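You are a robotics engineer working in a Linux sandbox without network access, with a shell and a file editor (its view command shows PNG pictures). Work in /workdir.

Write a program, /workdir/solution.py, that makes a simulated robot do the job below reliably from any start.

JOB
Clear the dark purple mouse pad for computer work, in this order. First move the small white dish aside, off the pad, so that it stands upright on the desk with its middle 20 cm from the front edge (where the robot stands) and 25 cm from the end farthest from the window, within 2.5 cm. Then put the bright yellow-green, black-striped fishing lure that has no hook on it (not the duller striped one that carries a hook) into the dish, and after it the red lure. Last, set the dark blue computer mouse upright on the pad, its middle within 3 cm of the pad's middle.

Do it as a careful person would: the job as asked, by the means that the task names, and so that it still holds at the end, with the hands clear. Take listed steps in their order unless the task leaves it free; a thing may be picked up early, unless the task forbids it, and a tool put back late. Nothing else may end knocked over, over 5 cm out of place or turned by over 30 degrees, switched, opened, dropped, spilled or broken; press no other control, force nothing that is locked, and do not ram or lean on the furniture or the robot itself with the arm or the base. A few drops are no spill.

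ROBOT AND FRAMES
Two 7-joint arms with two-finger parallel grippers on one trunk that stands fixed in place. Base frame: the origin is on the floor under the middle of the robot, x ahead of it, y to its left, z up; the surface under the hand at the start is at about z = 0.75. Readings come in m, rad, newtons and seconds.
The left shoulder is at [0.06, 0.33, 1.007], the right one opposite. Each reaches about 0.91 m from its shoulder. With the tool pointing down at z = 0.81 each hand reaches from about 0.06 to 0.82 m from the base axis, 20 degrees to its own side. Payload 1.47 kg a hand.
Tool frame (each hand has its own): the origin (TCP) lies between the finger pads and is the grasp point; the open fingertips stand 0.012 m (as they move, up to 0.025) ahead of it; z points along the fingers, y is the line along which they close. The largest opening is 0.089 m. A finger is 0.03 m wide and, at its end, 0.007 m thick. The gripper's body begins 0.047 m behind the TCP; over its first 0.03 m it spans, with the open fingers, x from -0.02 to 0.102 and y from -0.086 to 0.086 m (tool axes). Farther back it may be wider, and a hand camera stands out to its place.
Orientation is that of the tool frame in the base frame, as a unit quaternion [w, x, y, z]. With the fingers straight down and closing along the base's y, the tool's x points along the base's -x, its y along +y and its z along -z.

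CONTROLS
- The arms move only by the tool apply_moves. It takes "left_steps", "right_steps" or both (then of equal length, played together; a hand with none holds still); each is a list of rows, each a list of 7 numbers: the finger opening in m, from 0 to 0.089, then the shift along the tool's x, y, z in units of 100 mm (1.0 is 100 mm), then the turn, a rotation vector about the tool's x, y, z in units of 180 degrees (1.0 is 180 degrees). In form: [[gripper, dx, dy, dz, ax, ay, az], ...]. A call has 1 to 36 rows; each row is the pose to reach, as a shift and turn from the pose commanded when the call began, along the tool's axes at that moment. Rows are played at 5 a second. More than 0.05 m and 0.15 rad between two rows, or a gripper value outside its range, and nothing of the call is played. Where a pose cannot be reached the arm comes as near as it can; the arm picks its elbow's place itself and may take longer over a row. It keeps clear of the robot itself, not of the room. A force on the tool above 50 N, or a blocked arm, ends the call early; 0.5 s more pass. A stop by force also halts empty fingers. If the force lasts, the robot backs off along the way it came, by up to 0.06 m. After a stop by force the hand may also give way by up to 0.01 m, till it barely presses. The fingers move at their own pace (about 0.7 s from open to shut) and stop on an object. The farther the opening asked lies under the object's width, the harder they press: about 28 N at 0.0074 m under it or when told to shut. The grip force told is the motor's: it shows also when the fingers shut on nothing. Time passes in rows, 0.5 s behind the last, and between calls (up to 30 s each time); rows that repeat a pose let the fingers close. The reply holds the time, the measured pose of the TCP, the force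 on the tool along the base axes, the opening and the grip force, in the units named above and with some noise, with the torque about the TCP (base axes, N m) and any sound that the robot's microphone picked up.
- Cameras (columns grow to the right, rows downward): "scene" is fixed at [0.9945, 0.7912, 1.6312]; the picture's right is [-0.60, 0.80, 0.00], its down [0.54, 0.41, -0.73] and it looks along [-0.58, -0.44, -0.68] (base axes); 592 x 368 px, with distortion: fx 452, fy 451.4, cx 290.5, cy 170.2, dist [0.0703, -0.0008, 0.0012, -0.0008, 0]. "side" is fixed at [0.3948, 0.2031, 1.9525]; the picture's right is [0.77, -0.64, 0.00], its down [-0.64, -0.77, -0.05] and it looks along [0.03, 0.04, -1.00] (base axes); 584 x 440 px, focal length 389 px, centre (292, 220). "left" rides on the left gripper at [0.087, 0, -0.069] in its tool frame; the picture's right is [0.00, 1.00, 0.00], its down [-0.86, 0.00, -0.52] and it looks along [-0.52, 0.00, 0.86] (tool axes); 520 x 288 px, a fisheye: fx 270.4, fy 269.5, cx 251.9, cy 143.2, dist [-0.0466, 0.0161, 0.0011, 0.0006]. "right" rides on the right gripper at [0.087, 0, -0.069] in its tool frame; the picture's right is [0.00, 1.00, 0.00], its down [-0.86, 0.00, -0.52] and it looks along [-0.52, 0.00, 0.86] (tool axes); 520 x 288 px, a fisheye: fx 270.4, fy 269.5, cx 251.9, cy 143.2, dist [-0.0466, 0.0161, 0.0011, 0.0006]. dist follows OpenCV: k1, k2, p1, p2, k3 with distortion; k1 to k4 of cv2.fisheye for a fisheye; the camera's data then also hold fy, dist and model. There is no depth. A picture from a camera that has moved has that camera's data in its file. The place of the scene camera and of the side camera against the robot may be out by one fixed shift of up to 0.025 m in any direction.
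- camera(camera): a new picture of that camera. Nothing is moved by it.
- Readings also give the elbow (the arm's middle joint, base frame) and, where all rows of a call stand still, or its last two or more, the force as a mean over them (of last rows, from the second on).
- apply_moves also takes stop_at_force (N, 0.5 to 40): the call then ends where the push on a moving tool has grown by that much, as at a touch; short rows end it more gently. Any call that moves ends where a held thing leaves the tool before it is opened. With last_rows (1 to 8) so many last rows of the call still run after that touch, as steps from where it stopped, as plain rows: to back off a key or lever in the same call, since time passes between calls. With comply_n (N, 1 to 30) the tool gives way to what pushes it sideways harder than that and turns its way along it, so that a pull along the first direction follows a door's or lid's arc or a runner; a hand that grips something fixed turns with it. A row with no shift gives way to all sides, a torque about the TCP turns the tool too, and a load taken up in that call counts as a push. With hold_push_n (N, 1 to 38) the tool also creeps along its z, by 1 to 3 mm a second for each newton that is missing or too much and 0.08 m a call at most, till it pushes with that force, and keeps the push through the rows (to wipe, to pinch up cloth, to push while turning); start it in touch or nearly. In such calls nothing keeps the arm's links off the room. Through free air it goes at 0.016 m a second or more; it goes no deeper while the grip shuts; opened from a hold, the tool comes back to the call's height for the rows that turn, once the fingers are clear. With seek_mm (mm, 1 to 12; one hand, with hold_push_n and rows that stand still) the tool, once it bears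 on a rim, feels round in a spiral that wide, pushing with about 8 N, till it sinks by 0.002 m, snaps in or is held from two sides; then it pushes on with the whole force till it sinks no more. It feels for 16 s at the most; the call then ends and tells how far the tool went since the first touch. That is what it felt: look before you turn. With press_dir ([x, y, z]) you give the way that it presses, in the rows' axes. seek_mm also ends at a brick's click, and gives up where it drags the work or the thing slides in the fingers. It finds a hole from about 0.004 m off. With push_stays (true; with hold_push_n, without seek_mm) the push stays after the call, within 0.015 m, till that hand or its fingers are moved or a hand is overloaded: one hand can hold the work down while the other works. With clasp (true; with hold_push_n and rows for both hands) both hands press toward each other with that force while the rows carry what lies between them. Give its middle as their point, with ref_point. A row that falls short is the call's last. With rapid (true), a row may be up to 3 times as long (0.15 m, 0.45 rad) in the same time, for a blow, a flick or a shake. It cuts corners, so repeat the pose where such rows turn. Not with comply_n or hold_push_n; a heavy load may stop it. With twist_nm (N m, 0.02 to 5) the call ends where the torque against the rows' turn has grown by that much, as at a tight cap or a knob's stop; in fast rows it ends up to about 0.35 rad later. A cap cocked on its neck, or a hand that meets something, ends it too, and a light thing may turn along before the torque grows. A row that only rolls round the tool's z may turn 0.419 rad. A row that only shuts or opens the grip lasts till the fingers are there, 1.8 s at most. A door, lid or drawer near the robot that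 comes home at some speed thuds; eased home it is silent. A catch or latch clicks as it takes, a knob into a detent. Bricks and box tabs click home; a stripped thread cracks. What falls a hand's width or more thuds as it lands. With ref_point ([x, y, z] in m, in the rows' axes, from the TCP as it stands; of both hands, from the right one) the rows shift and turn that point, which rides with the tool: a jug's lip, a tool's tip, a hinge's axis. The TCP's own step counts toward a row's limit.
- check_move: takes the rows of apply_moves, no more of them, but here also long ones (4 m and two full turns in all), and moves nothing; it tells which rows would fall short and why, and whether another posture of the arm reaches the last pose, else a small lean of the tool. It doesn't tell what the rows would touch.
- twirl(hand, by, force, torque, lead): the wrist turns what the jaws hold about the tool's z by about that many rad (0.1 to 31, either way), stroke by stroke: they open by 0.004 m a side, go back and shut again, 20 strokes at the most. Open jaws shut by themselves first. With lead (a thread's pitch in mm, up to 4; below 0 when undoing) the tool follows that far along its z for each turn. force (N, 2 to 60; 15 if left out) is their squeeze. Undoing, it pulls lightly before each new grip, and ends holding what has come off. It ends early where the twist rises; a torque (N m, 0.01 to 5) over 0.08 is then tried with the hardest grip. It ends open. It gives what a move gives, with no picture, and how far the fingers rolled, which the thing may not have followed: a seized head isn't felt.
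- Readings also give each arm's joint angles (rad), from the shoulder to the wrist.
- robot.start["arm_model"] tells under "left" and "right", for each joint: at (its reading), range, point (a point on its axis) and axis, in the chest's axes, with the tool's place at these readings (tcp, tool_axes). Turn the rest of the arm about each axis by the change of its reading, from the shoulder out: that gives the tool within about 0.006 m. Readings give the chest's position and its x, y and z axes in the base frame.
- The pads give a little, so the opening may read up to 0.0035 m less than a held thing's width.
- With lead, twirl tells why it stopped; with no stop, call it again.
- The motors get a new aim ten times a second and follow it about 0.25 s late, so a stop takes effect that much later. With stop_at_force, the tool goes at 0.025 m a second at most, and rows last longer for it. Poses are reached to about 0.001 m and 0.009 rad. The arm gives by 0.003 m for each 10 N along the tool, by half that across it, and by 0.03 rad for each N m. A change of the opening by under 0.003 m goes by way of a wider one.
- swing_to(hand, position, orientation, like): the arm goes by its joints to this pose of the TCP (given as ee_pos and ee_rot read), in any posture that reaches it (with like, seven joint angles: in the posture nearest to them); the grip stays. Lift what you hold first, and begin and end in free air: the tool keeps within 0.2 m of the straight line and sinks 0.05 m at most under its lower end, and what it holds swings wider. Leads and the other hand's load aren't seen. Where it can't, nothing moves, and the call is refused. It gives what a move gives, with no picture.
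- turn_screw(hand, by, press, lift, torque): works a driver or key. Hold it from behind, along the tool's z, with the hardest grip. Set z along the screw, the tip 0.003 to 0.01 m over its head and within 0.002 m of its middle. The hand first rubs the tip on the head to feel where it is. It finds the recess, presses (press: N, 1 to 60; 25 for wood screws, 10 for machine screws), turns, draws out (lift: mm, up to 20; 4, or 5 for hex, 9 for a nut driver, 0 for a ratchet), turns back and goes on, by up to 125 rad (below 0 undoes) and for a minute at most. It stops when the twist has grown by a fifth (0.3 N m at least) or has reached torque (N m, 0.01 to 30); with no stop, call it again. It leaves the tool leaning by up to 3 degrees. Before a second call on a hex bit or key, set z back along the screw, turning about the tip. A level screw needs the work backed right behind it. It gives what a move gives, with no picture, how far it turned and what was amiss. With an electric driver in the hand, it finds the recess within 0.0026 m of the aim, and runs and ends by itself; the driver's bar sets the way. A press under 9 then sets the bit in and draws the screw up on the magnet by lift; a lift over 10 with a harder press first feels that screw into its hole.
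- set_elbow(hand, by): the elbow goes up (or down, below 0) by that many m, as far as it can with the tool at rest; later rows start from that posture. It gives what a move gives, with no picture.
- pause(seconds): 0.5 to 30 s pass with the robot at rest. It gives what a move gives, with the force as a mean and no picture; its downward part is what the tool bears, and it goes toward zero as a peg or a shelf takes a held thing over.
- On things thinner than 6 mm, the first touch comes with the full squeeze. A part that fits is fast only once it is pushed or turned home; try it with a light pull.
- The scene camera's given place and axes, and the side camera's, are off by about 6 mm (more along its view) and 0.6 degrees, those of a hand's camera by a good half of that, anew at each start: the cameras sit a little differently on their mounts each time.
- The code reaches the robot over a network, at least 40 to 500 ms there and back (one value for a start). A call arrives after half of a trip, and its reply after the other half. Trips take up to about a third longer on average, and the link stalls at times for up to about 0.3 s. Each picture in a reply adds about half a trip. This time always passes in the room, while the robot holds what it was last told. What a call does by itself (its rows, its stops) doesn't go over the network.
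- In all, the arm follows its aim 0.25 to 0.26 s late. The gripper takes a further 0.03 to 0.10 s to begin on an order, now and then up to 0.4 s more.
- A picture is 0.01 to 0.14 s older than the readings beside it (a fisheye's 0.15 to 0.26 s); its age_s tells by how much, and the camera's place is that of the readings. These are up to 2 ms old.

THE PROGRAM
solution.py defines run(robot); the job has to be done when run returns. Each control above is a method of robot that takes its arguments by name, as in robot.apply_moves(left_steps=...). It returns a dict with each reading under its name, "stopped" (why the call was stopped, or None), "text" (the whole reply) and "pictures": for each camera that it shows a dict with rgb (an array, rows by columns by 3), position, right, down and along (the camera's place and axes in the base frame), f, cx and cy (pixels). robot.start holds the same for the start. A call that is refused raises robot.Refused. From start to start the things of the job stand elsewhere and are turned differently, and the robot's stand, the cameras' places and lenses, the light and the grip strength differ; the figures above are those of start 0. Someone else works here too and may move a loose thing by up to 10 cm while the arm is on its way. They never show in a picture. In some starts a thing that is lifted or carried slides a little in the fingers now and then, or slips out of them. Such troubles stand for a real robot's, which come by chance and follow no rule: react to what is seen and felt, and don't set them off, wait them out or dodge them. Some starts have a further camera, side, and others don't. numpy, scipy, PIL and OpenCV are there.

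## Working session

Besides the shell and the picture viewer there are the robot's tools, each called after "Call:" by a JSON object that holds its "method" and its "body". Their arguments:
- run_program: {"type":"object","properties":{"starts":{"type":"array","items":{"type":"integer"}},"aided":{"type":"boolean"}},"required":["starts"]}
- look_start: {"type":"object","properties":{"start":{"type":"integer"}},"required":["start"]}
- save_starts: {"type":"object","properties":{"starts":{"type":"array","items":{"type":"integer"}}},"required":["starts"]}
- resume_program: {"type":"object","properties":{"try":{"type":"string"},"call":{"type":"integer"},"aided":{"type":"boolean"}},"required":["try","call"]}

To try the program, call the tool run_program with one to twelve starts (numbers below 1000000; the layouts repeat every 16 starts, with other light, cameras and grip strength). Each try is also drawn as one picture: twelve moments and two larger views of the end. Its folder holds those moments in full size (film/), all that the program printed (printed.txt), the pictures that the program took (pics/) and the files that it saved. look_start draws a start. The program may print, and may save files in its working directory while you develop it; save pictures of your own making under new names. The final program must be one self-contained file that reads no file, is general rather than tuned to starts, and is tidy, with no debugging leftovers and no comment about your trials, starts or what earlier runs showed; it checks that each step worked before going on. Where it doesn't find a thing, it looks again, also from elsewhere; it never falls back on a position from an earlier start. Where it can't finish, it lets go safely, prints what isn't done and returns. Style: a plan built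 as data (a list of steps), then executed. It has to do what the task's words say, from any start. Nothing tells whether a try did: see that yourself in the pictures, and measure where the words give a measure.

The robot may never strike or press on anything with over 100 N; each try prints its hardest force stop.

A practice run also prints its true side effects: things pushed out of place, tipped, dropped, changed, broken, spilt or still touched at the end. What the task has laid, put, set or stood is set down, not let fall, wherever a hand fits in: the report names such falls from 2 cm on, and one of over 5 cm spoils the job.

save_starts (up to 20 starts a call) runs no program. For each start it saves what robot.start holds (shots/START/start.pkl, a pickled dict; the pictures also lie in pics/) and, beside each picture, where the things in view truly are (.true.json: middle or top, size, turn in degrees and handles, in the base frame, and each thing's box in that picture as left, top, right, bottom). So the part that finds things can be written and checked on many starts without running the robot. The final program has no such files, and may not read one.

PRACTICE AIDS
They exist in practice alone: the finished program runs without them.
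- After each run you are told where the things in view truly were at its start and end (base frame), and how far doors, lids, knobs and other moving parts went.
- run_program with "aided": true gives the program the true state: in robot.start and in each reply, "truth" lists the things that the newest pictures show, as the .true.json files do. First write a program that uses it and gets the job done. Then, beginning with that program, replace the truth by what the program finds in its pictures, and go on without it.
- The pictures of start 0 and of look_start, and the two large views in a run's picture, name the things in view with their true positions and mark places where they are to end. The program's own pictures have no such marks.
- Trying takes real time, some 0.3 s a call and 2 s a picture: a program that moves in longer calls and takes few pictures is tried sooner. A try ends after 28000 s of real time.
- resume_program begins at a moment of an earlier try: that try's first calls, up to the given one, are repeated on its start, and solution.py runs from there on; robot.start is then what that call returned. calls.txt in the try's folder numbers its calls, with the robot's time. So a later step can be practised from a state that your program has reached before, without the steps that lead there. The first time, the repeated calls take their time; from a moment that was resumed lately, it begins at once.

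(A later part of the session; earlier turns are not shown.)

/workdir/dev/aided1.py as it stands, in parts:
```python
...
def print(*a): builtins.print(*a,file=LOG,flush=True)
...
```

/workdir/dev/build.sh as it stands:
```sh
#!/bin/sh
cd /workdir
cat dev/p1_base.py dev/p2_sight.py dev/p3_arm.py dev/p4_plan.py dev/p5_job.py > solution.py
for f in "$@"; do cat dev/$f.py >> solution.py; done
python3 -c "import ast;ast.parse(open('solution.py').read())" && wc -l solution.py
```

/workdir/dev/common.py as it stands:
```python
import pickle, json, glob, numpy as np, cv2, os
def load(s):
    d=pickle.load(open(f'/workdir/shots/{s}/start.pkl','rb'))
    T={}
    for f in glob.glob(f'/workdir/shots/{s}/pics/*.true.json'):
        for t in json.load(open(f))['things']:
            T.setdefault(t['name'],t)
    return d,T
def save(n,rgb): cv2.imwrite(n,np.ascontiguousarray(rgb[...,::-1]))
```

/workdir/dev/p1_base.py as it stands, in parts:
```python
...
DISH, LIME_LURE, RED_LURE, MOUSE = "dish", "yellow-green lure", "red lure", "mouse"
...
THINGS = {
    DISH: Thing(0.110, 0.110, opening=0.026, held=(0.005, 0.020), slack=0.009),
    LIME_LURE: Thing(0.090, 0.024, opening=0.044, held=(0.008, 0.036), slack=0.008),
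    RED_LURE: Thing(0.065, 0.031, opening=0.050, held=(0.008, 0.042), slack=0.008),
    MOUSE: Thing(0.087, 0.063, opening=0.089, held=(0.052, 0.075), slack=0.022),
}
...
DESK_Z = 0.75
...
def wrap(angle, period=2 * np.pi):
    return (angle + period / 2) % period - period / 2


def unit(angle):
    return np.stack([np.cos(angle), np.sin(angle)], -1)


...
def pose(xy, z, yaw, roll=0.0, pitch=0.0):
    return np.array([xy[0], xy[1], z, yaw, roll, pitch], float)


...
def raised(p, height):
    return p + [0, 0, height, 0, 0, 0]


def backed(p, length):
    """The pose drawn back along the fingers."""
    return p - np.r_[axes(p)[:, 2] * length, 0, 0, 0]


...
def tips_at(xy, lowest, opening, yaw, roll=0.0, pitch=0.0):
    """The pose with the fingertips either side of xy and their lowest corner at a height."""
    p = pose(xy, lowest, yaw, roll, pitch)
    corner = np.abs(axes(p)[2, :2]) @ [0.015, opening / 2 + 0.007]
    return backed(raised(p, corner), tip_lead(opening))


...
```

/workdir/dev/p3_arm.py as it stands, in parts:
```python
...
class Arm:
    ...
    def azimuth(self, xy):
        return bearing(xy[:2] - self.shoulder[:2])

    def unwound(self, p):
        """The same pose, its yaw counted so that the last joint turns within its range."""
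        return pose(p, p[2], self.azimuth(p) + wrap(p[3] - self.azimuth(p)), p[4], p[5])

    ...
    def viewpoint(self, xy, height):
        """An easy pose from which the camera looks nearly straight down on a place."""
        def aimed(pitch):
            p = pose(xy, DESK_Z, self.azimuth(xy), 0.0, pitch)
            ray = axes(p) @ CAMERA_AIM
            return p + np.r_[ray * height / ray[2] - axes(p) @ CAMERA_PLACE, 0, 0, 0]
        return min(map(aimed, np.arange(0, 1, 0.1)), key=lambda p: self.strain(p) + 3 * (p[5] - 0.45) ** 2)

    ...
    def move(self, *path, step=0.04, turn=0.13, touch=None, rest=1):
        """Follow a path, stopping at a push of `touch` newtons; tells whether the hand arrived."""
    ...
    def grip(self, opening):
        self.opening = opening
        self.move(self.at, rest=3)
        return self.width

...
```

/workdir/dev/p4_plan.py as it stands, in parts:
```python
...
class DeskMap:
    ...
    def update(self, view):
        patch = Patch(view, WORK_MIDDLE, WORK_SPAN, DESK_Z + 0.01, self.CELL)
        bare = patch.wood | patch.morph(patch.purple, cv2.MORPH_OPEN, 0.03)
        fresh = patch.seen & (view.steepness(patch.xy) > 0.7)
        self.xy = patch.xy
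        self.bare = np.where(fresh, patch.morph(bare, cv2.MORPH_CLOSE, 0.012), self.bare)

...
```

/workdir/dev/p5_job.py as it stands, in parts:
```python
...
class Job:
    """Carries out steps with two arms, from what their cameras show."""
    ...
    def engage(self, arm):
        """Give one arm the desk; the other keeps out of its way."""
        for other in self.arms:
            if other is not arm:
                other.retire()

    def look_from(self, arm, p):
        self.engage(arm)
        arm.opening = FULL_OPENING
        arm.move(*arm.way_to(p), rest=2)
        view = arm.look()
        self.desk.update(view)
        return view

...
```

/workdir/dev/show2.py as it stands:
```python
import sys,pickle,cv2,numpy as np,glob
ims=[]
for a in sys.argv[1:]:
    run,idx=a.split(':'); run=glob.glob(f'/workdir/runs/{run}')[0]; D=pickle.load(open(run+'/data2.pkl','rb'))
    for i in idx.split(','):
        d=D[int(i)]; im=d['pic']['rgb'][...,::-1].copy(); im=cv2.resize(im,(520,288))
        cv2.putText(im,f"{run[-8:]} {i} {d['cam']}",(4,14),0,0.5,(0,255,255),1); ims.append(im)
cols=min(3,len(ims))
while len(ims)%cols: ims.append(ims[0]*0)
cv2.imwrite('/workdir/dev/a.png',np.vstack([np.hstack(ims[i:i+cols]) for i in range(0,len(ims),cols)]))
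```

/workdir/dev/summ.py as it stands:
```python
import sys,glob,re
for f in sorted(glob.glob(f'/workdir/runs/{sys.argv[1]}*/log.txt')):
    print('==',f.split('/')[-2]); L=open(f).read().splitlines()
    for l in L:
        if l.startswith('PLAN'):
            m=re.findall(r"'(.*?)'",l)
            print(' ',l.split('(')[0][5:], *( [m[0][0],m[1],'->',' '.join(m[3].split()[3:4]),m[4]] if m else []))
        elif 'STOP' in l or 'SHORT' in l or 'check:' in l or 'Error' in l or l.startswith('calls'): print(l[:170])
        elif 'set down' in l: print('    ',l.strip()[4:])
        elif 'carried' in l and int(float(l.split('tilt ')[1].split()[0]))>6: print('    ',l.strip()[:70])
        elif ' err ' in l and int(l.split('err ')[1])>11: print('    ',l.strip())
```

```bash
cd /workdir; python3 dev/summ.py 012_start27 | cut -c1-170; python3 dev/summ.py 012_start29 | cut -c1-170; grep -n -B3 -A6 "call 47\|call 4[0-9] yellow" runs/012_start27/log.txt | cut -c1-200 | head -30
```

```text
== 012_start27
   SHORT [0.420 0.280 1.080 0.000 0.000 0.050] [0.419 0.278 1.085 -0.000 -0.002 0.050]
   SHORT [0.520 0.280 1.080 0.000 0.000 0.700] [0.521 0.281 1.075 0.003 -0.003 0.700]
  call 17 dish place on the desk  r [0.739 0.046 0.784 -0.262 0.873 0.000] -> -0.000 strain 0.2 0.0
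  call 28 dish place on the desk  r [0.692 0.106 0.784 1.571 -0.873 0.000] -> 1.047 strain 0.2 0.0
     down dz 0.0002 [0.447 -0.101 0.762] yaw -120.0 tilt 0
  call 50 yellow-green lure dish  l [0.287 0.351 0.780 1.381 0.170 -0.200] -> -0.262 strain 0.5 0.1
  call 69 yellow-green lure dish  l [0.287 0.349 0.780 1.348 0.170 -0.200] -> -0.262 strain 0.5 0.1
  call 88 yellow-green lure dish  l [0.290 0.348 0.780 -1.774 -0.170 0.200] -> -1.309 strain 0.9 0.0
  call 105 yellow-green lure dish  r [0.287 0.338 0.780 1.451 0.170 0.200] -> 1.047 strain 0.0 0.1
   SHORT [0.288 0.337 0.782 1.447 0.170 0.200] [0.286 0.339 0.786 1.452 0.171 0.198]
   SHORT [0.293 0.328 0.835 1.452 0.171 0.198] [0.294 0.326 0.830 1.452 0.171 0.198]
  call 124 yellow-green lure dish  l [0.280 0.352 0.780 -1.743 -0.170 0.200] -> -1.309 strain 1.0 0.0
  call 141 yellow-green lure dish  r [0.279 0.342 0.780 1.383 0.170 0.200] -> 1.047 strain 0.0 0.1
   SHORT [0.280 0.341 0.782 1.388 0.170 0.200] [0.277 0.343 0.787 1.393 0.173 0.204]
   SHORT [0.284 0.331 0.835 1.393 0.173 0.204] [0.283 0.330 0.830 1.392 0.172 0.202]
  call 158 yellow-green lure dish  r [0.273 0.347 0.780 1.335 0.170 0.200] -> 1.047 strain 0.0 0.1
   SHORT [0.274 0.346 0.782 1.334 0.170 0.200] [0.276 0.348 0.787 1.335 0.169 0.208]
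   SHORT [0.281 0.336 0.920 1.335 0.169 0.208] [0.281 0.338 0.913 1.335 0.169 0.205]
  call 175 yellow-green lure dish  r [0.269 0.351 0.780 1.508 0.170 0.200] -> 1.047 strain 0.2 0.1
  call 192 yellow-green lure dish  r [0.266 0.355 0.780 1.465 0.170 0.200] -> 1.047 strain 0.1 0.1
   SHORT [0.267 0.354 0.782 1.454 0.170 0.200] [0.267 0.357 0.787 1.454 0.170 0.202]
   SHORT [0.274 0.346 0.835 1.454 0.170 0.202] [0.272 0.344 0.830 1.454 0.173 0.199]
  call 209 yellow-green lure dish  r [0.264 0.361 0.780 1.486 0.170 0.200] -> 1.047 strain 0.3 0.1
   STOP call 216 stopped in row 4 (right hand): the held thing left the tool; the commanded pose is now the measured one
  call 228 yellow-green lure dish  l [0.288 0.360 0.776 -0.578 0.000 -0.200] -> -0.524 strain 0.6 0.0
   STOP call 235 stopped in row 3 (left hand): the held thing left the tool; the commanded pose is now the measured one
  call 247 yellow-green lure dish  l [0.286 0.360 0.776 -0.505 0.000 -0.200] -> -0.524 strain 0.6 0.0
     carried w 0.0100 [0.272 0.370 0.791] yaw -30.0 tilt 61 [-0.1 -0.4  0.1
   STOP call 255 stopped in row 2 (left hand): the held thing left the tool; the commanded pose is now the measured one
  call 269 yellow-green lure dish  l [0.315 0.412 0.776 0.805 0.000 -0.200] -> -0.262 strain 0.0 0.1
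     down dz 0.0013 [0.441 -0.093 0.769] yaw 164.0 tilt 46
  call 292 red lure dish  r [0.578 -0.112 0.773 -0.561 0.000 0.000] -> -0.215 strain 0.2 0.1
     down dz 0.0061 [0.439 -0.123 0.764] yaw 173.0 tilt 4
calls 315 clock 539.6 cpu 18
== 012_start29
  call 17 dish place on the desk  r [0.696 0.045 0.784 -0.262 0.873 0.000] -> -0.000 strain 0.1 0.0
   STOP call 24 stopped in row 9 (right hand): the held thing left the tool; the commanded pose is now the measured one
  call 34 dish place on the desk  r [0.603 0.089 0.784 1.047 -0.873 0.000] -> 0.524 strain 0.0 0.0
  call 45 dish place on the desk  r [0.596 0.073 0.784 1.309 -0.873 0.000] -> 1.309 strain 0.1 0.1
     down dz 0.0016 [0.403 -0.105 0.762] yaw -96.0 tilt 0
  call 67 yellow-green lure dish  l [0.390 0.481 0.773 -0.594 0.000 0.000] -> -0.524 strain 0.2 0.0
     down dz 0.0046 [0.408 -0.097 0.768] yaw 153.0 tilt 54
  call 90 red lure dish  r [0.719 -0.080 0.775 0.044 0.000 0.200] -> -0.464 strain 0.0 0.2
     carried w 0.0108 [0.712 -0.081 0.801] yaw -180.0 tilt 81 [ 0.3  0.8  0
     carried w 0.0108 [0.386 -0.121 0.799] yaw 152.0 tilt 81 [ 0.6 -0.   0.
     down dz -0.0024 [0.388 -0.121 0.769] yaw 153.0 tilt 61
  call 117 mouse pad  l [0.339 0.084 0.778 -0.525 0.000 0.150] -> -0.524 strain 0.0 0.0
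   STOP call 124 stopped in row 12 (left hand): the held thing left the tool; the commanded pose is now the measured one
  call 154 mouse pad  l [0.483 0.092 0.778 -0.460 0.000 0.150] -> -0.524 strain 0.0 0.0
     down dz 0.0002 [0.711 0.107 0.771] yaw 60.0 tilt 3
calls 176 clock 336.5 cpu 11
```

```bash
cd /workdir && sed -n 24,40p runs/012_start27/log.txt | cut -c1-200; sed -n 51,60p runs/012_start27/calls.txt | cut -c1-260; grep -n "spot" runs/012_start29/log.txt | sed -n '5,12p;27,45p' | cut -c1-120; grep -A6 "call 90" runs/012_start29/log.txt | cut -c1-150; python3 dev/show2.py '012_start27:14,15,19' '012_start29:9,23,24'
```

```text
  spot dish [0.443 -0.100] h 0 sc 1.55 err 4
  spot yellow-green lure none pic 12 [0.287 0.348]
is_done yellow-green lure False
  spot yellow-green lure [0.283 0.347] h -101 sc 1.65 err 4
PLAN call 50 yellow-green lure dish ('left', '[0.287 0.351 0.780 1.381 0.170 -0.200]', '[0.405 0.002 0.820 0.149 0.170 -0.200]', '[0.444 -0.115 0.796 -0.262 0.170 -0.200]', 'strain 0.5 0.1')
  spot yellow-green lure [0.285 0.351] h -101 sc 1.53 err 4
  let go [0.287 0.346 0.756] yaw 77.0 tilt 1
  spot place on the desk [0.443 -0.099] h 0 sc 1.28 err 7
  spot dish [0.444 -0.096] h 0 sc 1.55 err 6
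is_done dish True
  spot dish [0.444 -0.100] h 0 sc 1.55 err 4
  spot yellow-green lure none pic 16 [0.287 0.346]
is_done yellow-green lure False
  spot yellow-green lure [0.282 0.346] h -103 sc 1.67 err 5
PLAN call 69 yellow-green lure dish ('left', '[0.287 0.349 0.780 1.348 0.170 -0.200]', '[0.405 0.002 0.820 0.141 0.170 -0.200]', '[0.444 -0.114 0.796 -0.262 0.170 -0.200]', 'strain 0.5 0.1')
  spot yellow-green lure [0.285 0.350] h -103 sc 1.51 err 4
  let go [0.288 0.345 0.756] yaw 78.0 tilt 23
51 95.0 s apply_moves
52 97.6 s apply_moves
53 97.7 s camera
54 101.3 s apply_moves
55 102.3 s apply_moves
56 104.1 s apply_moves
57 106.4 s apply_moves
58 108.2 s apply_moves
59 109.6 s apply_moves
60 111.8 s swing_to
11:  spot place on the desk [0.405 -0.104] h -0 sc 1.28 err 6
12:  spot dish none pic 7 [0.655 0.056]
14:  spot dish [0.661 0.059] h 0 sc 1.18 err 7
15:  spot dish [0.658 0.057] h 0 sc 1.55 err 3
17:  spot dish none pic 10 [0.655 0.056]
19:  spot place on the desk [0.405 -0.104] h -0 sc 1.29 err 6
20:  spot dish none pic 11 [0.655 0.056]
22:  spot dish [0.658 0.057] h 0 sc 1.55 err 3
54:  spot red lure [0.723 -0.079] h 3 sc 1.31 err 8
56:  spot red lure [0.723 -0.080] h 1 sc 1.31 err 8
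60:  spot dish [0.407 -0.105] h 0 sc 1.19 err 3
63:  spot place on the desk [0.405 -0.104] h -0 sc 1.28 err 6
64:  spot dish [0.406 -0.109] h 0 sc 1.55 err 6
66:  spot dish [0.403 -0.107] h 0 sc 1.55 err 3
67:  spot yellow-green lure [0.406 -0.094] h -19 sc 1.00 err 2
69:  spot dish [0.403 -0.107] h 0 sc 1.55 err 3
70:  spot red lure [0.400 -0.118] h -28 sc 1.00 err 7
72:  spot pad [0.713 0.106] h 0 sc 1.36 err 3
73:  spot mouse none pic 29 [0.340 0.080]
75:  spot mouse [0.342 0.082] h -30 sc 1.36 err 3
77:  spot mouse [0.344 0.078] h -29 sc 1.32 err 5
82:  spot place on the desk [0.404 -0.104] h -0 sc 1.28 err 6
83:  spot dish [0.406 -0.109] h 0 sc 1.55 err 6
85:  spot dish [0.402 -0.107] h 0 sc 1.55 err 3
86:  spot yellow-green lure [0.406 -0.094] h -19 sc 1.00 err 2
88:  spot dish [0.402 -0.106] h 0 sc 1.55 err 3
89:  spot red lure [0.400 -0.117] h -28 sc 1.00 err 6
PLAN call 90 red lure dish ('right', '[0.719 -0.080 0.775 0.044 0.000 0.200]', '[0.637 -0.091 0.815 -0.083 0.000 0.200]', '[0.392 -0.124 0.791 -0.464 
  spot red lure [0.723 -0.080] h 1 sc 1.31 err 8
  took w 0.0108 dz 0.0026 [0.713 -0.081 0.762] yaw -180.0 tilt 81 [ 0.3  0.9  0.1  1.3 -0.2  0.8  0.5]
  carried w 0.0108 [0.712 -0.081 0.801] yaw -180.0 tilt 81 [ 0.3  0.8  0.1  1.3 -0.2  0.8  0.5]
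  carried w 0.0108 [0.386 -0.121 0.799] yaw 152.0 tilt 81 [ 0.6 -0.   0.   2.6 -0.4  0.5  1.4]
  spot dish [0.407 -0.105] h 0 sc 1.19 err 3
  set down dz -0.0024 [0.388 -0.121 0.769] yaw 153.0 tilt 61
```

View /workdir/dev/a.png

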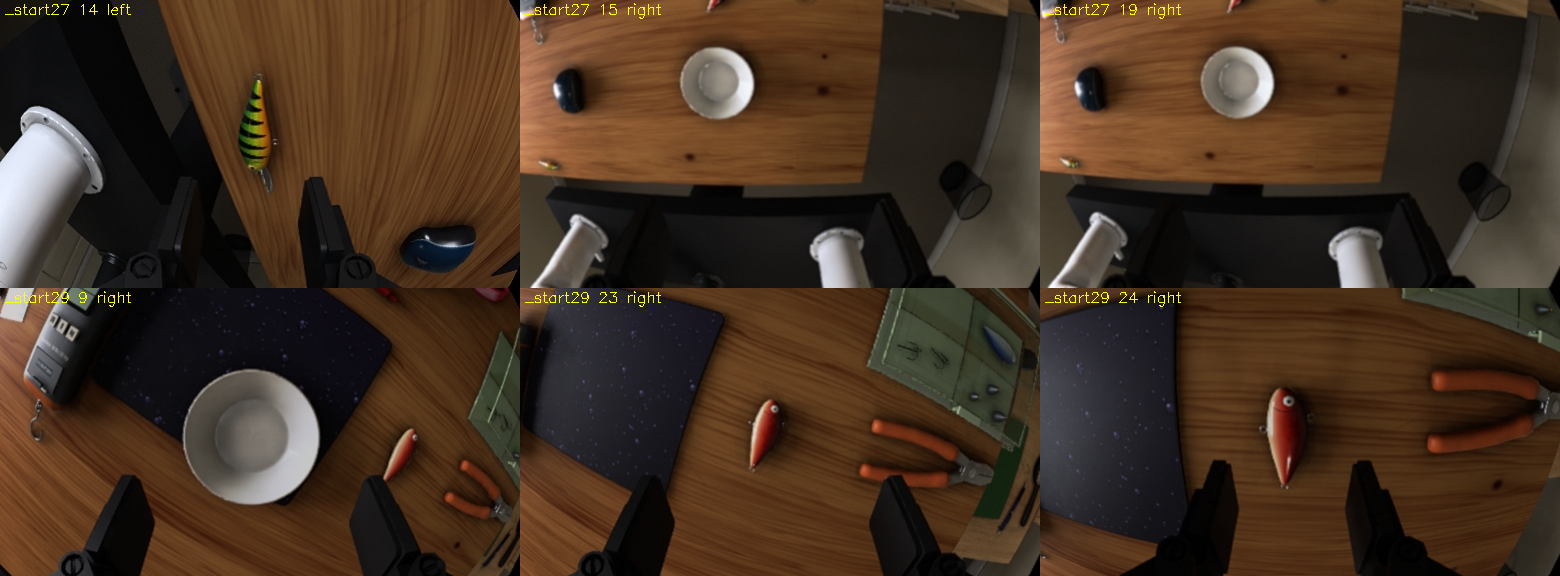

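```bash
cd /workdir
tail -32 runs/008_start1/solution.py | cut -c1-220; cat runs/008_start1/log.txt | cut -c1-200 | head -40; python3 - <<'E'
import sys; sys.path.insert(0,'/workdir/dev')
from common import *
d,T=load(0)
for j in d['arm_model']['left']['joints'] if 'joints' in d['arm_model']['left'] else [d['arm_model']['left']]: print(j)
E
```

```text
        print('   swing',np.round(s.measured()-s.at,4),s.read('joint angles'),s.reply['stopped'])
    def view(s,xy,height,pitch=0.54,twist=0):
        p=pose(xy,DESK_Z,s.azimuth(xy)+twist,0,pitch); R=axes(p)
        along=R@[-0.517,0,0.856]
        p[:3]+=along*height/along[2]-R@[0.087,0,-0.069]; return p
ERR=[]
LOG=open('log.txt','w')
def run(robot):
    A={k:Arm(robot,k) for k in ('left','right')}
    def swing(a,like):
        sg=1 if a.side=='left' else -1
        p=pose([0.40,sg*0.42],1.05,0)
        x,y,z,w=Rotation.from_matrix(axes(p)).as_quat()
        a.reply=robot.swing_to(hand=a.side,position=p[:3].tolist(),orientation=[float(v) for v in (w,x,y,z)],like=like); a.at=p
        print(a.side,a.read('joint angles'),a.read('elbow'),a.reply['clock'],file=LOG)
    def ok(a,path):
        r=robot.check_move(**{a.side+'_steps':a.rows(a.between(path,0.25,0.7))})['text']
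        if 'short' not in r: return '.'
        if 'joint' in r: return r[r.index('joint')+6]
        if 'stretched' in r: return 'S'
        print(r,file=LOG); return 'X'
    for like in ([-0.3,-0.4,0,2.2,0,1.35,-0.25],[-1.6,0.6,1.3,2.2,-0.6,1.2,0.3],[-1.6,1.0,1.4,2.2,-1.0,1.4,0.5]):
        for a in A.values(): swing(a,like)
        a=A['left']
        for x in (0.215,0.25,0.30):
            line=''
            for y in (-0.15,0.0,0.15,0.25,0.33,0.42,0.52):
                for tw in (-1.5,0,1.5):
                    g=pose([x,y],0.775,a.azimuth([x,y])+tw); t=pose([0.45,-0.15],0.785,a.azimuth([0.45,-0.15]))
                    line+=ok(a,[raised(g,0.12),g,raised(g,0.04),raised(t,0.04),t])
                line+=' '
            print(x,line,file=LOG,flush=True)
left [-0.265, -0.436, 0.003, 2.225, 0.005, 1.351, -0.265] [-0.015, 0.308, 1.2942] 3.5
right [-0.262, -0.433, 0.0, 2.22, 0.003, 1.354, -0.262] [-0.0121, -0.3089, 1.2956] 6.7
left hand would fall short: row 4, 5, 6 (row 4: the arm would meet the robot's body; short by 0.096 m and 0.0 rad; another posture of the arm reaches the last pose)
0.215 ... ... ... 111 22X 111 ... 
0.25 ... ... ... ... ..1 ... ... 
0.3 ... ... ... ... ... ... ... 
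left [-0.663, -0.463, 0.323, 2.22, 0.15, 1.365, -0.408] [0.0007, 0.2622, 1.2905] 12.6
right [-0.663, -0.461, 0.323, 2.22, 0.148, 1.365, -0.405] [0.0043, -0.2633, 1.2904] 13.8
left hand would fall short: row 4, 5, 6 (row 4: the arm would meet the robot's body; short by 0.105 m and 0.0 rad; another posture of the arm reaches the last pose)
left hand would fall short: row 4, 10, 11 (row 4: the arm would meet the robot's body; short by 0.012 m and 0.0 rad; another posture of the arm reaches the last pose)
0.215 ... ... ... 111 22X 11X ... 
left hand would fall short: row 4, 9, 10 (row 4: the arm would meet the robot's body; short by 0.01 m and 0.0 rad; another posture of the arm reaches the last pose)
0.25 ... ... ... ... ..X ... ... 
0.3 ... ... ... ... ... ... ... 
left [-1.974, 0.974, 2.241, 2.155, -0.71, 1.691, 0.449] [0.0081, 0.5487, 1.2001] 21.9
right [-1.972, 0.974, 2.241, 2.155, -0.712, 1.693, 0.452] [0.0087, -0.552, 1.2011] 24.9
left hand would fall short: row 4, 5 (row 4: the arm would meet the robot's body; short by 0.08 m and 0.0 rad; another posture of the arm reaches the last pose)
left hand would fall short: row 3, 4 (row 3: the arm would meet the robot's body; short by 0.078 m and 0.0 rad; another posture of the arm reaches the last pose)
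left hand would fall short: row 3, 4 (row 3: the arm would meet the robot's body; short by 0.077 m and 0.0 rad; another posture of the arm reaches the last pose)
left hand would fall short: row 4, 5, 6 (row 4: the arm would meet the robot's body; short by 0.11 m and 0.0 rad; another posture of the arm reaches the last pose)
left hand would fall short: row 3, 4, 5 (row 3: the arm would meet the robot's body; short by 0.112 m and 0.0 rad; another posture of the arm reaches the last pose)
left hand would fall short: row 4, 5, 6 (row 4: the arm would meet the robot's body; short by 0.1 m and 0.0 rad; another posture of the arm reaches the last pose)
left hand would fall short: row 3, 4, 5, 6, 7, 8 (row 3: the arm would meet the robot's body; short by 0.099 m and 0.0 rad; another posture of the arm reaches the last pose)
left hand would fall short: row 2, 3, 4, 5, 6, 7 (row 2: the arm would meet the robot's body; short by 0.104 m and 0.0 rad; another posture of the arm reaches the last pose)
left hand would fall short: row 4, 5, 6, 7, 8, 9, 10 (row 4: the arm would meet the robot's body; short by 0.099 m and 0.0 rad; another posture of the arm reaches the last pose)
left hand would fall short: row 5, 6, 7, 8 (row 5: the arm would meet the robot's body; short by 0.201 m and 0.07 rad; another posture of the arm reaches the last pose)
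left hand would fall short: row 5, 6, 7, 8 (row 5: the arm would meet the robot's body; short by 0.211 m and 0.524 rad; another posture of the arm reaches the last pose)
left hand would fall short: row 7, 8, 9, 10, 11, 12 (row 7: the arm would meet the robot's body; short by 0.103 m and 0.489 rad; another posture of the arm reaches the last pose)
0.215 ... ... ... XXX XXX XXX XXX 
left hand would fall short: row 4 (row 4: the arm would meet the robot's body; short by 0.058 m and 0.0 rad; another posture of the arm reaches the last pose)
left hand would fall short: row 3 (row 3: the arm would meet the robot's body; short by 0.019 m and 0.0 rad; another posture of the arm reaches the last pose)
left hand would fall short: row 3 (row 3: the arm would meet the robot's body; short by 0.03 m and 0.0 rad; another posture of the arm reaches the last pose)
left hand would fall short: row 4, 5, 6 (row 4: the arm would meet the robot's body; short by 0.092 m and 0.0 rad; another posture of the arm reaches the last pose)
left hand would fall short: row 2, 3 (row 2: the arm would meet the robot's body; short by 0.08 m and 0.0 rad; another posture of the arm reaches the last pose)
left hand would fall short: row 4, 5 (row 4: the arm would meet the robot's body; short by 0.069 m and 0.0 rad; another posture of the arm reaches the last pose)
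left hand would fall short: row 3, 4, 5, 6, 7, 8 (row 3: the arm would meet the robot's body; short by 0.073 m and 0.0 rad; another posture of the arm reaches the last pose)
left hand would fall short: row 2, 3, 4, 5, 6, 7 (row 2: the arm would meet the robot's body; short by 0.08 m and 0.0 rad; another posture of the arm reaches the last pose)
left hand would fall short: row 4, 5, 6, 7, 8, 9, 10, 11 (row 4: the arm would meet the robot's body; short by 0.06 m and 0.0 rad; another posture of the arm reaches the last pose)
0.25 ... ... ... XXX XXX XXX ... 
0.3 ... ... ... ... ... ... ... 
{'at': [0.62204, -0.18291, -0.4112, 2.19632, -0.08116, 1.11457, -2.88887], 'range': [[-3.05433, 3.05433], [-2.02458, 2.05949], [-3.05433, 3.05433], [-0.05236, 3.15905], [-3.05433, 3.05433], [-1.65806, 3.10669], [-3.05433, 3.05433]], 'point': [[0.06, 0.33, 0.0], [0.06, 0.33, 0.0], [0.0167, 0.3611, 0.2881], [0.0674, 0.3505, 0.2969], [0.3996, 0.2713, 0.2153], [0.3996, 0.2713, 0.2153], [0.4732, 0.2523, 0.1183]], 'axis': [[0.0, 0.0, -1.0], [0.5826, 0.8127, 0.0], [0.1478, -0.106, -0.9833], [0.2146, 0.974, -0.0727], [-0.8692, 0.2244, 0.4407], [0.25, 0.9683, 0.0], [0.0001, 0.0, 1.0]], 'slides': [False, False, False, False, False, False, False], 'tcp': [0.4732, 0.2523, -0.0315], 'tool_axes': [[-1.0, 0.0, 0.0001], [0.0, 1.0, 0.0], [-0.0001, 0.0, -1.0]]}
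```

```bash
cd /workdir && cat > dev/exp1.py <<'E'

LOG=open('log.txt','w')
def run(robot):
    job=Job(robot); job.engage(None); a=job.arms[1]
    rng=np.random.default_rng(int(robot.start['left_ee_pos'][0]*1e4))
    T={t['name']:t for t in robot.start['truth']}
    def tr(n):
        T.update({t['name']:t for t in a.reply['truth']}); return T[n]
    for name,tn,S,W in ((RED_LURE,'red lure',np.array([0.52,-0.2]),0.030),(LIME_LURE,'lime lure',np.array([0.48,-0.03]),0.023)):
        if tn not in T: continue
        V=[(0,0,0)]+[(r,0,0) for r in (.08,-.08,.12,-.12,.16,-.16,.2,-.2,.26,-.26)]+[(0,p,0) for p in (.1,.1,-.15,.2,.2,.2,.3,.3,.3,.45,.45)]+[(.08,.2,0),(-.08,.2,0),(.12,.12,0),(-.12,.12,0),(.1,.3,0),(0,.25,.4),(0,.25,-.4),(0,0,.6),(0,0,-.6)]
        t=tr(tn); job.look_from(a,a.viewpoint(np.array(t['centre'][:2]),0.24))
        for k,(roll,pitch,dy) in enumerate(V):
            t=tr(tn); c=np.array(t['centre'][:2]); h=np.radians(t['yaw'])+np.pi
            az=a.azimuth(c); yaw=az+wrap(h-az,np.pi); head=np.cos(yaw-h)>0
            ea,ec=rng.uniform(-.005,.005),rng.uniform(-.003,.003)
            xy=c+unit(yaw)*(ea+np.clip(pitch*0.06,-.010,.010))+unit(yaw+np.pi/2)*ec
            op=THINGS[name].opening+0.02*abs(dy)
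            g=a.unwound(tips_at(xy,DESK_Z,op,yaw+dy,roll,pitch)); g2=tips_at(xy,DESK_Z,W,yaw+dy,roll,pitch)
            a.opening=op
            try:
                a.move(raised(a.at,0.02),backed(g,0.05)); a.move(backed(g,0.02),step=0.015,rest=0); a.move(raised(g,-0.004),step=0.004,touch=3.5)
                dz=a.at[2]-g[2]
                a.move(raised(a.at,g2[2]-g[2]+0.0003)); w=a.grip(0.0); z=a.at[2]
                t=tr(tn); s1='w %.4f tilt %3d'%(w,t['tilt'])
                a.move(raised(a.at,0.03),step=0.012)
                e=a.unwound(pose(S+rng.uniform(-.02,.02,2),a.at[2],a.azimuth(S)+(1.5 if k%2 else -1.4)+rng.uniform(-.3,.3),roll,pitch))
                a.move(e,step=0.025,turn=0.13); t=tr(tn); s2='w %.4f tilt %3d z %.3f'%(a.width,t['tilt'],t['centre'][2])
                a.move(raised(a.at,-0.027),step=0.01); a.grip(op)
            except Setback as e: s2='SLIP'; a.move(a.at)
            print(tn[:4],'roll %5.2f pitch %5.2f dy %4.1f head %d ea %2.0f dz %4.1f |'%(roll,pitch,dy,head,ea*1e3,dz*1e3),s1,'|',s2,file=LOG,flush=True)
            a.move(backed(a.at,0.04),step=0.02,rest=0)
        a.move(raised(a.at,0.1))
E
dev/build.sh exp1
```

```text
890 solution.py
```

Call:
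{"method": "run_program", "body": {"starts": [24,26], "aided": true}}

```text
start 24: the program ran to its end; ended at 1226 s after 616 calls; force stops 2, the hardest at 50 N; side effects: none; picture: runs/013_start24/film.png
truly, at the start (base frame, m): trinket dish middle [0.71, 0.105, 0.765], turned -90.0 degrees; desk front top [0.335, 0.27, 0.75], turned -90.0 degrees; lime lure middle [0.424, 0.188, 0.756], turned 158.0 degrees; red lure middle [0.594, -0.246, 0.756], turned 109.0 degrees; computer mouse middle [0.349, 0.065, 0.769], turned 153.0 degrees; mouse pad middle [0.71, 0.105, 0.751], turned -91.0 degrees; pliers middle [0.743, -0.252, 0.758], turned -82.0 degrees; tackle box catch middle [0.802, -0.24, 0.779], turned to -0.0 degrees (shut 0.0, open 30.0); scroll wheel middle [0.338, 0.044, 0.771], turned to 0.0 degrees (shut 0.0, open 360.0); scale hook middle [0.531, 0.267, 0.757], turned to -0.1 degrees (shut -100.0, open 100.0); scale ring middle [0.557, 0.266, 0.764], turned to 15.1 degrees (shut -100.0, open 100.0); load stem middle [0.568, 0.266, 0.764], slid to -0.0 (shut -0.001, open 0.006); small sinker middle [0.83, -0.265, 0.762], turned -90.0 degrees; large sinker middle [0.827, -0.312, 0.765], turned -90.0 degrees; battery lid middle [0.6, 0.265, 0.778], turned to -0.0 degrees (shut 0.0, open 120.0); tackle box lid middle [0.874, -0.24, 0.788], turned to -0.0 degrees (shut 0.0, open 115.0)
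truly, at the end (base frame, m): trinket dish middle [0.71, 0.105, 0.765], turned -90.0 degrees; desk front top [0.335, 0.27, 0.75], turned -90.0 degrees; lime lure middle [0.489, -0.036, 0.756], turned 138.0 degrees; red lure middle [0.529, -0.18, 0.756], turned -59.0 degrees; computer mouse middle [0.349, 0.065, 0.769], turned 153.0 degrees; mouse pad middle [0.71, 0.105, 0.751], turned -91.0 degrees; scroll wheel middle [0.338, 0.044, 0.771], turned to 0.0 degrees (shut 0.0, open 360.0); scale hook middle [0.531, 0.267, 0.757], turned to -0.1 degrees (shut -100.0, open 100.0); battery lid middle [0.6, 0.265, 0.778], turned to -0.0 degrees (shut 0.0, open 120.0); scale unit button middle [0.648, 0.247, 0.78], slid to -0.0 (shut 0.0, open 0.002); pliers middle [0.743, -0.252, 0.758], turned -82.0 degrees; scale zero button middle [0.648, 0.265, 0.78], slid to -0.0 (shut 0.0, open 0.002); shad lure middle [0.634, 0.481, 0.757], turned -99.0 degrees; fish scale middle [0.655, 0.265, 0.764], turned -91.0 degrees; scale power button middle [0.649, 0.282, 0.78], slid to -0.0 (shut 0.0, open 0.002); tackle box catch middle [0.802, -0.24, 0.779], turned to -0.0 degrees (shut 0.0, open 30.0)
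truly, parts that move: tackle box catch turns from 0 (shut) to 30 (open) degrees: -0 at the start, -0 to -0 on the way, -0 at the end; scroll wheel turns from 0 (shut) to 360 (open) degrees: 0 at the start, 0 to 0 on the way, 0 at the end; scale hook turns from -100 (shut) to 100 (open) degrees: -0.1 at the start, -0.1 to -0.1 on the way, -0.1 at the end; scale ring turns from -100 (shut) to 100 (open) degrees: 15.1 at the start, 15.1 to 15.1 on the way, 15.1 at the end; load stem slides from -1 (shut) to 6 (open) mm: -0 at the start, -0 to -0 on the way, -0 at the end; battery lid turns from 0 (shut) to 120 (open) degrees: -0 at the start, -0 to -0 on the way, -0 at the end; tackle box lid turns from 0 (shut) to 115 (open) degrees: -0 at the start, -0 to -0 on the way, -0 at the end; scale power button slides from 0 (shut) to 2 (open) mm: -0 at the start, -0 to -0 on the way, -0 at the end

start 26: the program ran to its end; ended at 1229 s after 622 calls; force stops 0; side effects: none; picture: runs/013_start26/film.png
truly, at the start (base frame, m): trinket dish middle [0.71, 0.105, 0.765], turned -90.0 degrees; desk front top [0.335, 0.27, 0.75], turned -90.0 degrees; lime lure middle [0.259, 0.272, 0.756], turned -50.0 degrees; red lure middle [0.663, -0.121, 0.756], turned -152.0 degrees; computer mouse middle [0.311, 0.145, 0.769], turned -166.0 degrees; mouse pad middle [0.71, 0.105, 0.751], turned -91.0 degrees; scroll wheel middle [0.317, 0.121, 0.771], turned to 0.0 degrees (shut 0.0, open 360.0); scale hook middle [0.531, 0.267, 0.757], turned to -0.1 degrees (shut -100.0, open 100.0); pliers middle [0.743, -0.252, 0.758], turned -82.0 degrees; battery lid middle [0.6, 0.265, 0.778], turned to -0.0 degrees (shut 0.0, open 120.0); scale unit button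 middle [0.648, 0.247, 0.78], slid to -0.0 (shut 0.0, open 0.002); scale zero button middle [0.648, 0.265, 0.78], slid to -0.0 (shut 0.0, open 0.002); tackle box catch middle [0.802, -0.24, 0.779], turned to -0.0 degrees (shut 0.0, open 30.0); scale power button middle [0.649, 0.282, 0.78], slid to -0.0 (shut 0.0, open 0.002); fish scale middle [0.655, 0.265, 0.764], turned -91.0 degrees; treble hook middle [0.608, 0.446, 0.757], turned 175.0 degrees
truly, at the end (base frame, m): trinket dish middle [0.71, 0.105, 0.765], turned -90.0 degrees; desk front top [0.335, 0.27, 0.75], turned -90.0 degrees; lime lure middle [0.495, -0.035, 0.756], turned 128.0 degrees; red lure middle [0.535, -0.197, 0.756], turned 147.0 degrees; computer mouse middle [0.35, 0.067, 0.769], turned 167.0 degrees; mouse pad middle [0.71, 0.105, 0.751], turned -91.0 degrees; scale hook middle [0.531, 0.267, 0.757], turned to -0.1 degrees (shut -100.0, open 100.0); battery lid middle [0.6, 0.265, 0.778], turned to -0.0 degrees (shut 0.0, open 120.0); pliers middle [0.743, -0.252, 0.758], turned -82.0 degrees; scale unit button middle [0.648, 0.247, 0.78], slid to -0.0 (shut 0.0, open 0.002); scale zero button middle [0.648, 0.265, 0.78], slid to -0.0 (shut 0.0, open 0.002); fish scale middle [0.655, 0.265, 0.764], turned -91.0 degrees; scale power button middle [0.649, 0.282, 0.78], slid to -0.0 (shut 0.0, open 0.002); shad lure middle [0.634, 0.481, 0.757], turned -99.0 degrees; small link pack middle [0.667, 0.415, 0.754], turned -77.0 degrees; pen middle [0.854, 0.081, 0.755], turned -98.0 degrees
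truly, parts that move: scroll wheel turns from 0 (shut) to 360 (open) degrees: 0 at the start, 0 to 0 on the way, 0 at the end; scale hook turns from -100 (shut) to 100 (open) degrees: -0.1 at the start, -0.1 to -0.1 on the way, -0.1 at the end; battery lid turns from 0 (shut) to 120 (open) degrees: -0 at the start, -0 to -0 on the way, -0 at the end; scale unit button slides from 0 (shut) to 2 (open) mm: -0 at the start, -0 to -0 on the way, -0 at the end; scale zero button slides from 0 (shut) to 2 (open) mm: -0 at the start, -0 to -0 on the way, -0 at the end; tackle box catch turns from 0 (shut) to 30 (open) degrees: -0 at the start, -0 to -0 on the way, -0 at the end; scale power button slides from 0 (shut) to 2 (open) mm: -0 at the start, -0 to -0 on the way, -0 at the end; tackle box lid turns from 0 (shut) to 115 (open) degrees: -0 at the start, -0 to -0 on the way, -0 at the end
```

```bash
cd /workdir && paste -d'\n' $(ls -d runs/*/ | tail -2 | sed 's/$/log.txt/') | sed 's/roll//;s/pitch//;s/dy//;s/head/h/;s/tilt/t/g;s/w 0.0/w/g;s/  */ /g;s/ z 0./ z/'
```

```text
red 0.00 0.00 0.0 h 1 ea -3 dz 0.4 | w275 t 2 | w275 t 2 z785
red 0.00 0.00 0.0 h 1 ea 2 dz 0.4 | w304 t 1 | w304 t 1 z786
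red 0.08 0.00 0.0 h 0 ea 3 dz -0.0 | w277 t 1 | w277 t 1 z787
red 0.08 0.00 0.0 h 1 ea -0 dz -0.0 | w111 t 82 | w111 t 83 z794
red -0.08 0.00 0.0 h 1 ea 4 dz -0.0 | w304 t 3 | w304 t 3 z786
red -0.08 0.00 0.0 h 0 ea 4 dz 0.5 | w189 t 30 | w129 t 56 z781
red 0.12 0.00 0.0 h 1 ea 3 dz -0.0 | w110 t 88 | w110 t 89 z796
red 0.12 0.00 0.0 h 1 ea 1 dz -0.0 | w112 t 81 | w112 t 81 z796
red -0.12 0.00 0.0 h 0 ea -3 dz -0.0 | w111 t 79 | w111 t 79 z795
red -0.12 0.00 0.0 h 0 ea -0 dz -0.0 | w111 t 79 | w111 t 79 z796
red 0.16 0.00 0.0 h 0 ea 2 dz -0.0 | w269 t 0 | w269 t 1 z785
red 0.16 0.00 0.0 h 1 ea 3 dz -0.0 | w110 t 83 | w110 t 83 z796
red -0.16 0.00 0.0 h 0 ea 3 dz -0.0 | w142 t 29 | SLIP
red -0.16 0.00 0.0 h 0 ea -2 dz -0.0 | w137 t 45 | w118 t 57 z783
red 0.20 0.00 0.0 h 0 ea -2 dz -0.6 | w000 t 0 | w000 t 0 z756
red 0.20 0.00 0.0 h 0 ea 3 dz -0.1 | w113 t 78 | w113 t 78 z792
red -0.20 0.00 0.0 h 1 ea 5 dz -0.6 | w267 t 1 | w267 t 1 z785
red -0.20 0.00 0.0 h 1 ea 4 dz -0.6 | w262 t 0 | w262 t 0 z785
red 0.26 0.00 0.0 h 1 ea 4 dz -0.1 | w117 t 33 | SLIP
red 0.26 0.00 0.0 h 1 ea 3 dz -0.1 | w124 t 41 | w110 t 50 z783
red -0.26 0.00 0.0 h 1 ea -2 dz -0.1 | w000 t 0 | w000 t 0 z756
red -0.26 0.00 0.0 h 0 ea -4 dz -0.1 | w148 t 36 | w118 t 51 z784
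red 0.00 0.10 0.0 h 1 ea -3 dz -0.0 | w311 t 1 | w311 t 1 z786
red 0.00 0.10 0.0 h 0 ea 3 dz 0.5 | w223 t 1 | w223 t 2 z785
red 0.00 0.10 0.0 h 1 ea -2 dz 0.5 | w306 t 1 | w306 t 1 z787
red 0.00 0.10 0.0 h 0 ea -1 dz -0.0 | w275 t 3 | w275 t 3 z786
red 0.00 -0.15 0.0 h 1 ea 4 dz 0.5 | w278 t 1 | w278 t 2 z786
red 0.00 -0.15 0.0 h 0 ea 4 dz 0.5 | w114 t 95 | w114 t 95 z797
red 0.00 0.20 0.0 h 0 ea -1 dz 0.4 | w233 t 0 | w233 t 0 z785
red 0.00 0.20 0.0 h 0 ea 2 dz -0.1 | w220 t 176 | w220 t 176 z785
red 0.00 0.20 0.0 h 1 ea -4 dz 0.4 | w272 t 13 | w272 t 13 z786
red 0.00 0.20 0.0 h 1 ea -0 dz -0.1 | w307 t 178 | w307 t 178 z785
red 0.00 0.20 0.0 h 1 ea 2 dz -0.1 | w308 t 0 | w308 t 1 z785
red 0.00 0.20 0.0 h 1 ea 1 dz 0.4 | w283 t 178 | w283 t 178 z785
red 0.00 0.30 0.0 h 1 ea 4 dz 0.3 | w280 t 5 | w280 t 5 z786
red 0.00 0.30 0.0 h 1 ea -3 dz -0.1 | w178 t 142 | w118 t 108 z784
red 0.00 0.30 0.0 h 1 ea -4 dz 0.3 | w221 t 8 | SLIP
red 0.00 0.30 0.0 h 1 ea 3 dz 0.3 | w280 t 172 | w280 t 172 z788
red 0.00 0.30 0.0 h 0 ea -3 dz -0.1 | w281 t 1 | w281 t 0 z785
red 0.00 0.30 0.0 h 1 ea 2 dz 0.3 | w214 t 169 | SLIP
red 0.00 0.45 0.0 h 0 ea 4 dz 0.1 | w215 t 5 | w213 t 8 z785
red 0.00 0.45 0.0 h 0 ea 0 dz 0.1 | w233 t 174 | w233 t 173 z786
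red 0.00 0.45 0.0 h 0 ea 4 dz 0.1 | w215 t 0 | w215 t 1 z786
red 0.00 0.45 0.0 h 0 ea -3 dz 0.1 | w275 t 176 | w275 t 175 z785
red 0.08 0.20 0.0 h 1 ea 3 dz -0.1 | w122 t 70 | w122 t 72 z789
red 0.08 0.20 0.0 h 0 ea 3 dz -0.1 | w217 t 178 | w217 t 178 z785
red -0.08 0.20 0.0 h 1 ea -2 dz -0.1 | w002 t 7 | SLIP
red -0.08 0.20 0.0 h 0 ea 3 dz -0.1 | w226 t 175 | w226 t 175 z785
red 0.12 0.12 0.0 h 1 ea 1 dz -0.0 | w130 t 64 | w115 t 74 z790
red 0.12 0.12 0.0 h 0 ea -5 dz -0.5 | w174 t 155 | SLIP
red -0.12 0.12 0.0 h 1 ea 0 dz -0.0 | w270 t 1 | w270 t 1 z786
red -0.12 0.12 0.0 h 0 ea 1 dz -0.0 | w233 t 1 | w233 t 1 z786
red 0.10 0.30 0.0 h 1 ea 3 dz -0.2 | w136 t 21 | SLIP
red 0.10 0.30 0.0 h 0 ea 1 dz -0.2 | w227 t 1 | w222 t 1 z786
red 0.00 0.25 0.4 h 0 ea -1 dz 0.4 | w231 t 4 | w231 t 4 z784
red 0.00 0.25 0.4 h 1 ea -3 dz -0.1 | w214 t 4 | SLIP
red 0.00 0.25 -0.4 h 0 ea 1 dz 0.4 | w295 t 3 | w295 t 3 z785
red 0.00 0.25 -0.4 h 0 ea -2 dz 0.4 | w297 t 4 | w297 t 4 z786
red 0.00 0.00 0.6 h 0 ea -5 dz -0.1 | w317 t 4 | w317 t 4 z786
red 0.00 0.00 0.6 h 0 ea 1 dz 0.4 | w210 t 28 | w210 t 28 z786
red 0.00 0.00 -0.6 h 0 ea 3 dz 0.4 | w287 t 2 | w287 t 2 z785
red 0.00 0.00 -0.6 h 1 ea -2 dz 0.4 | w291 t 2 | w291 t 2 z786
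lime 0.00 0.00 0.0 h 1 ea -1 dz 0.4 | w232 t 1 | w232 t 1 z786
lime 0.00 0.00 0.0 h 1 ea 2 dz 0.4 | w231 t 1 | w231 t 2 z785
lime 0.08 0.00 0.0 h 1 ea -4 dz -0.0 | w230 t 2 | w221 t 11 z788
lime 0.08 0.00 0.0 h 1 ea -4 dz -0.0 | w231 t 1 | w231 t 1 z786
lime -0.08 0.00 0.0 h 1 ea -3 dz -0.0 | w233 t 4 | w235 t 4 z786
lime -0.08 0.00 0.0 h 0 ea -3 dz 0.5 | w232 t 2 | w232 t 2 z786
lime 0.12 0.00 0.0 h 1 ea 2 dz -0.0 | w230 t 2 | w230 t 2 z786
lime 0.12 0.00 0.0 h 0 ea -0 dz -0.0 | w168 t 43 | w116 t 90 z788
lime -0.12 0.00 0.0 h 0 ea 2 dz 0.5 | w124 t 63 | w124 t 63 z788
lime -0.12 0.00 0.0 h 0 ea -2 dz -0.0 | w163 t 32 | w161 t 36 z785
lime 0.16 0.00 0.0 h 0 ea -0 dz -1.0 | w227 t 9 | w010 t 83 z773
lime 0.16 0.00 0.0 h 1 ea 0 dz 0.5 | w164 t 29 | w164 t 30 z786
lime -0.16 0.00 0.0 h 1 ea 2 dz -0.0 | w221 t 13 | w221 t 13 z786
lime -0.16 0.00 0.0 h 0 ea -5 dz 0.5 | w164 t 29 | w159 t 33 z784
lime 0.20 0.00 0.0 h 1 ea -3 dz -0.1 | w164 t 30 | w118 t 74 z781
lime 0.20 0.00 0.0 h 1 ea -2 dz 0.4 | w166 t 21 | w166 t 22 z785
lime -0.20 0.00 0.0 h 1 ea -1 dz -0.6 | w230 t 1 | SLIP
lime -0.20 0.00 0.0 h 1 ea 3 dz -0.1 | w221 t 10 | w221 t 9 z786
lime 0.26 0.00 0.0 h 0 ea -0 dz -0.1 | w180 t 173 | w180 t 173 z786
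lime 0.26 0.00 0.0 h 0 ea -5 dz -0.6 | w134 t 49 | w134 t 49 z789
lime -0.26 0.00 0.0 h 0 ea -0 dz -0.1 | w221 t 178 | w221 t 177 z786
lime -0.26 0.00 0.0 h 0 ea 5 dz -0.1 | w124 t 41 | w124 t 42 z782
lime 0.00 0.10 0.0 h 0 ea 0 dz 0.5 | w234 t 179 | w234 t 179 z786
lime 0.00 0.10 0.0 h 1 ea -0 dz -0.0 | w232 t 2 | w232 t 2 z786
lime 0.00 0.10 0.0 h 1 ea 4 dz -0.0 | w234 t 179 | w234 t 179 z786
lime 0.00 0.10 0.0 h 1 ea 2 dz 0.5 | w230 t 1 | w230 t 2 z787
lime 0.00 -0.15 0.0 h 1 ea 1 dz 0.5 | w231 t 174 | w231 t 169 z787
lime 0.00 -0.15 0.0 h 1 ea -0 dz -0.0 | w233 t 1 | w233 t 1 z786
lime 0.00 0.20 0.0 h 0 ea 2 dz 0.4 | w231 t 179 | w231 t 178 z787
lime 0.00 0.20 0.0 h 0 ea 4 dz 0.4 | w235 t 1 | w235 t 1 z786
lime 0.00 0.20 0.0 h 0 ea -2 dz 0.4 | w231 t 178 | w231 t 178 z786
lime 0.00 0.20 0.0 h 0 ea 5 dz 0.4 | w235 t 2 | w235 t 2 z786
lime 0.00 0.20 0.0 h 1 ea -5 dz 0.9 | w176 t 149 | w173 t 148 z787
lime 0.00 0.20 0.0 h 0 ea -1 dz 0.4 | w232 t 3 | w232 t 2 z786
lime 0.00 0.30 0.0 h 1 ea 2 dz 0.8 | w238 t 179 | w238 t 177 z786
lime 0.00 0.30 0.0 h 0 ea 1 dz 0.3 | w231 t 2 | w231 t 3 z787
lime 0.00 0.30 0.0 h 1 ea -0 dz -0.1 | w230 t 172 | w230 t 172 z785
lime 0.00 0.30 0.0 h 1 ea -4 dz 0.8 | w235 t 1 | w235 t 1 z787
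lime 0.00 0.30 0.0 h 0 ea -4 dz -0.1 | w235 t 172 | w232 t 171 z786
lime 0.00 0.30 0.0 h 1 ea 3 dz 0.3 | w237 t 4 | w237 t 5 z787
lime 0.00 0.45 0.0 h 1 ea 4 dz 1.0 | w147 t 124 | w147 t 124 z788
lime 0.00 0.45 0.0 h 1 ea -2 dz 0.6 | w233 t 1 | w233 t 2 z787
lime 0.00 0.45 0.0 h 1 ea -0 dz 1.0 | w160 t 144 | SLIP
lime 0.00 0.45 0.0 h 1 ea 1 dz 0.1 | w235 t 4 | w235 t 6 z786
lime 0.08 0.20 0.0 h 1 ea -4 dz -0.6 | w238 t 178 | w238 t 177 z786
lime 0.08 0.20 0.0 h 0 ea 0 dz -0.1 | w233 t 2 | w233 t 2 z786
lime -0.08 0.20 0.0 h 0 ea -5 dz -0.1 | w237 t 178 | w237 t 178 z785
lime -0.08 0.20 0.0 h 0 ea 1 dz -0.6 | w235 t 2 | w235 t 3 z787
lime 0.12 0.12 0.0 h 0 ea -5 dz -0.5 | w169 t 153 | w153 t 140 z786
lime 0.12 0.12 0.0 h 1 ea 4 dz -0.5 | w160 t 34 | w160 t 34 z786
lime -0.12 0.12 0.0 h 0 ea -4 dz -0.0 | w232 t 179 | w010 t 97 z778
lime -0.12 0.12 0.0 h 1 ea 3 dz -0.0 | w220 t 15 | w220 t 14 z787
lime 0.10 0.30 0.0 h 0 ea -0 dz -0.2 | w183 t 159 | w183 t 159 z786
lime 0.10 0.30 0.0 h 1 ea 2 dz -0.2 | w228 t 3 | w228 t 2 z786
lime 0.00 0.25 0.4 h 0 ea -2 dz 0.4 | w171 t 145 | w120 t 90 z791
lime 0.00 0.25 0.4 h 1 ea 1 dz -0.1 | w133 t 61 | w133 t 63 z790
lime 0.00 0.25 -0.4 h 0 ea 4 dz -0.1 | w249 t 6 | w010 t 89 z774
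lime 0.00 0.25 -0.4 h 1 ea -3 dz -0.1 | w238 t 6 | w238 t 7 z788
lime 0.00 0.00 0.6 h 0 ea -3 dz 0.4 | w236 t 173 | w236 t 173 z786
lime 0.00 0.00 0.6 h 1 ea -2 dz 0.4 | w246 t 6 | w246 t 6 z786
lime 0.00 0.00 -0.6 h 1 ea 4 dz 0.4 | w139 t 118 | w128 t 116 z788
lime 0.00 0.00 -0.6 h 1 ea 5 dz 0.4 | w231 t 2 | w231 t 2 z786
```

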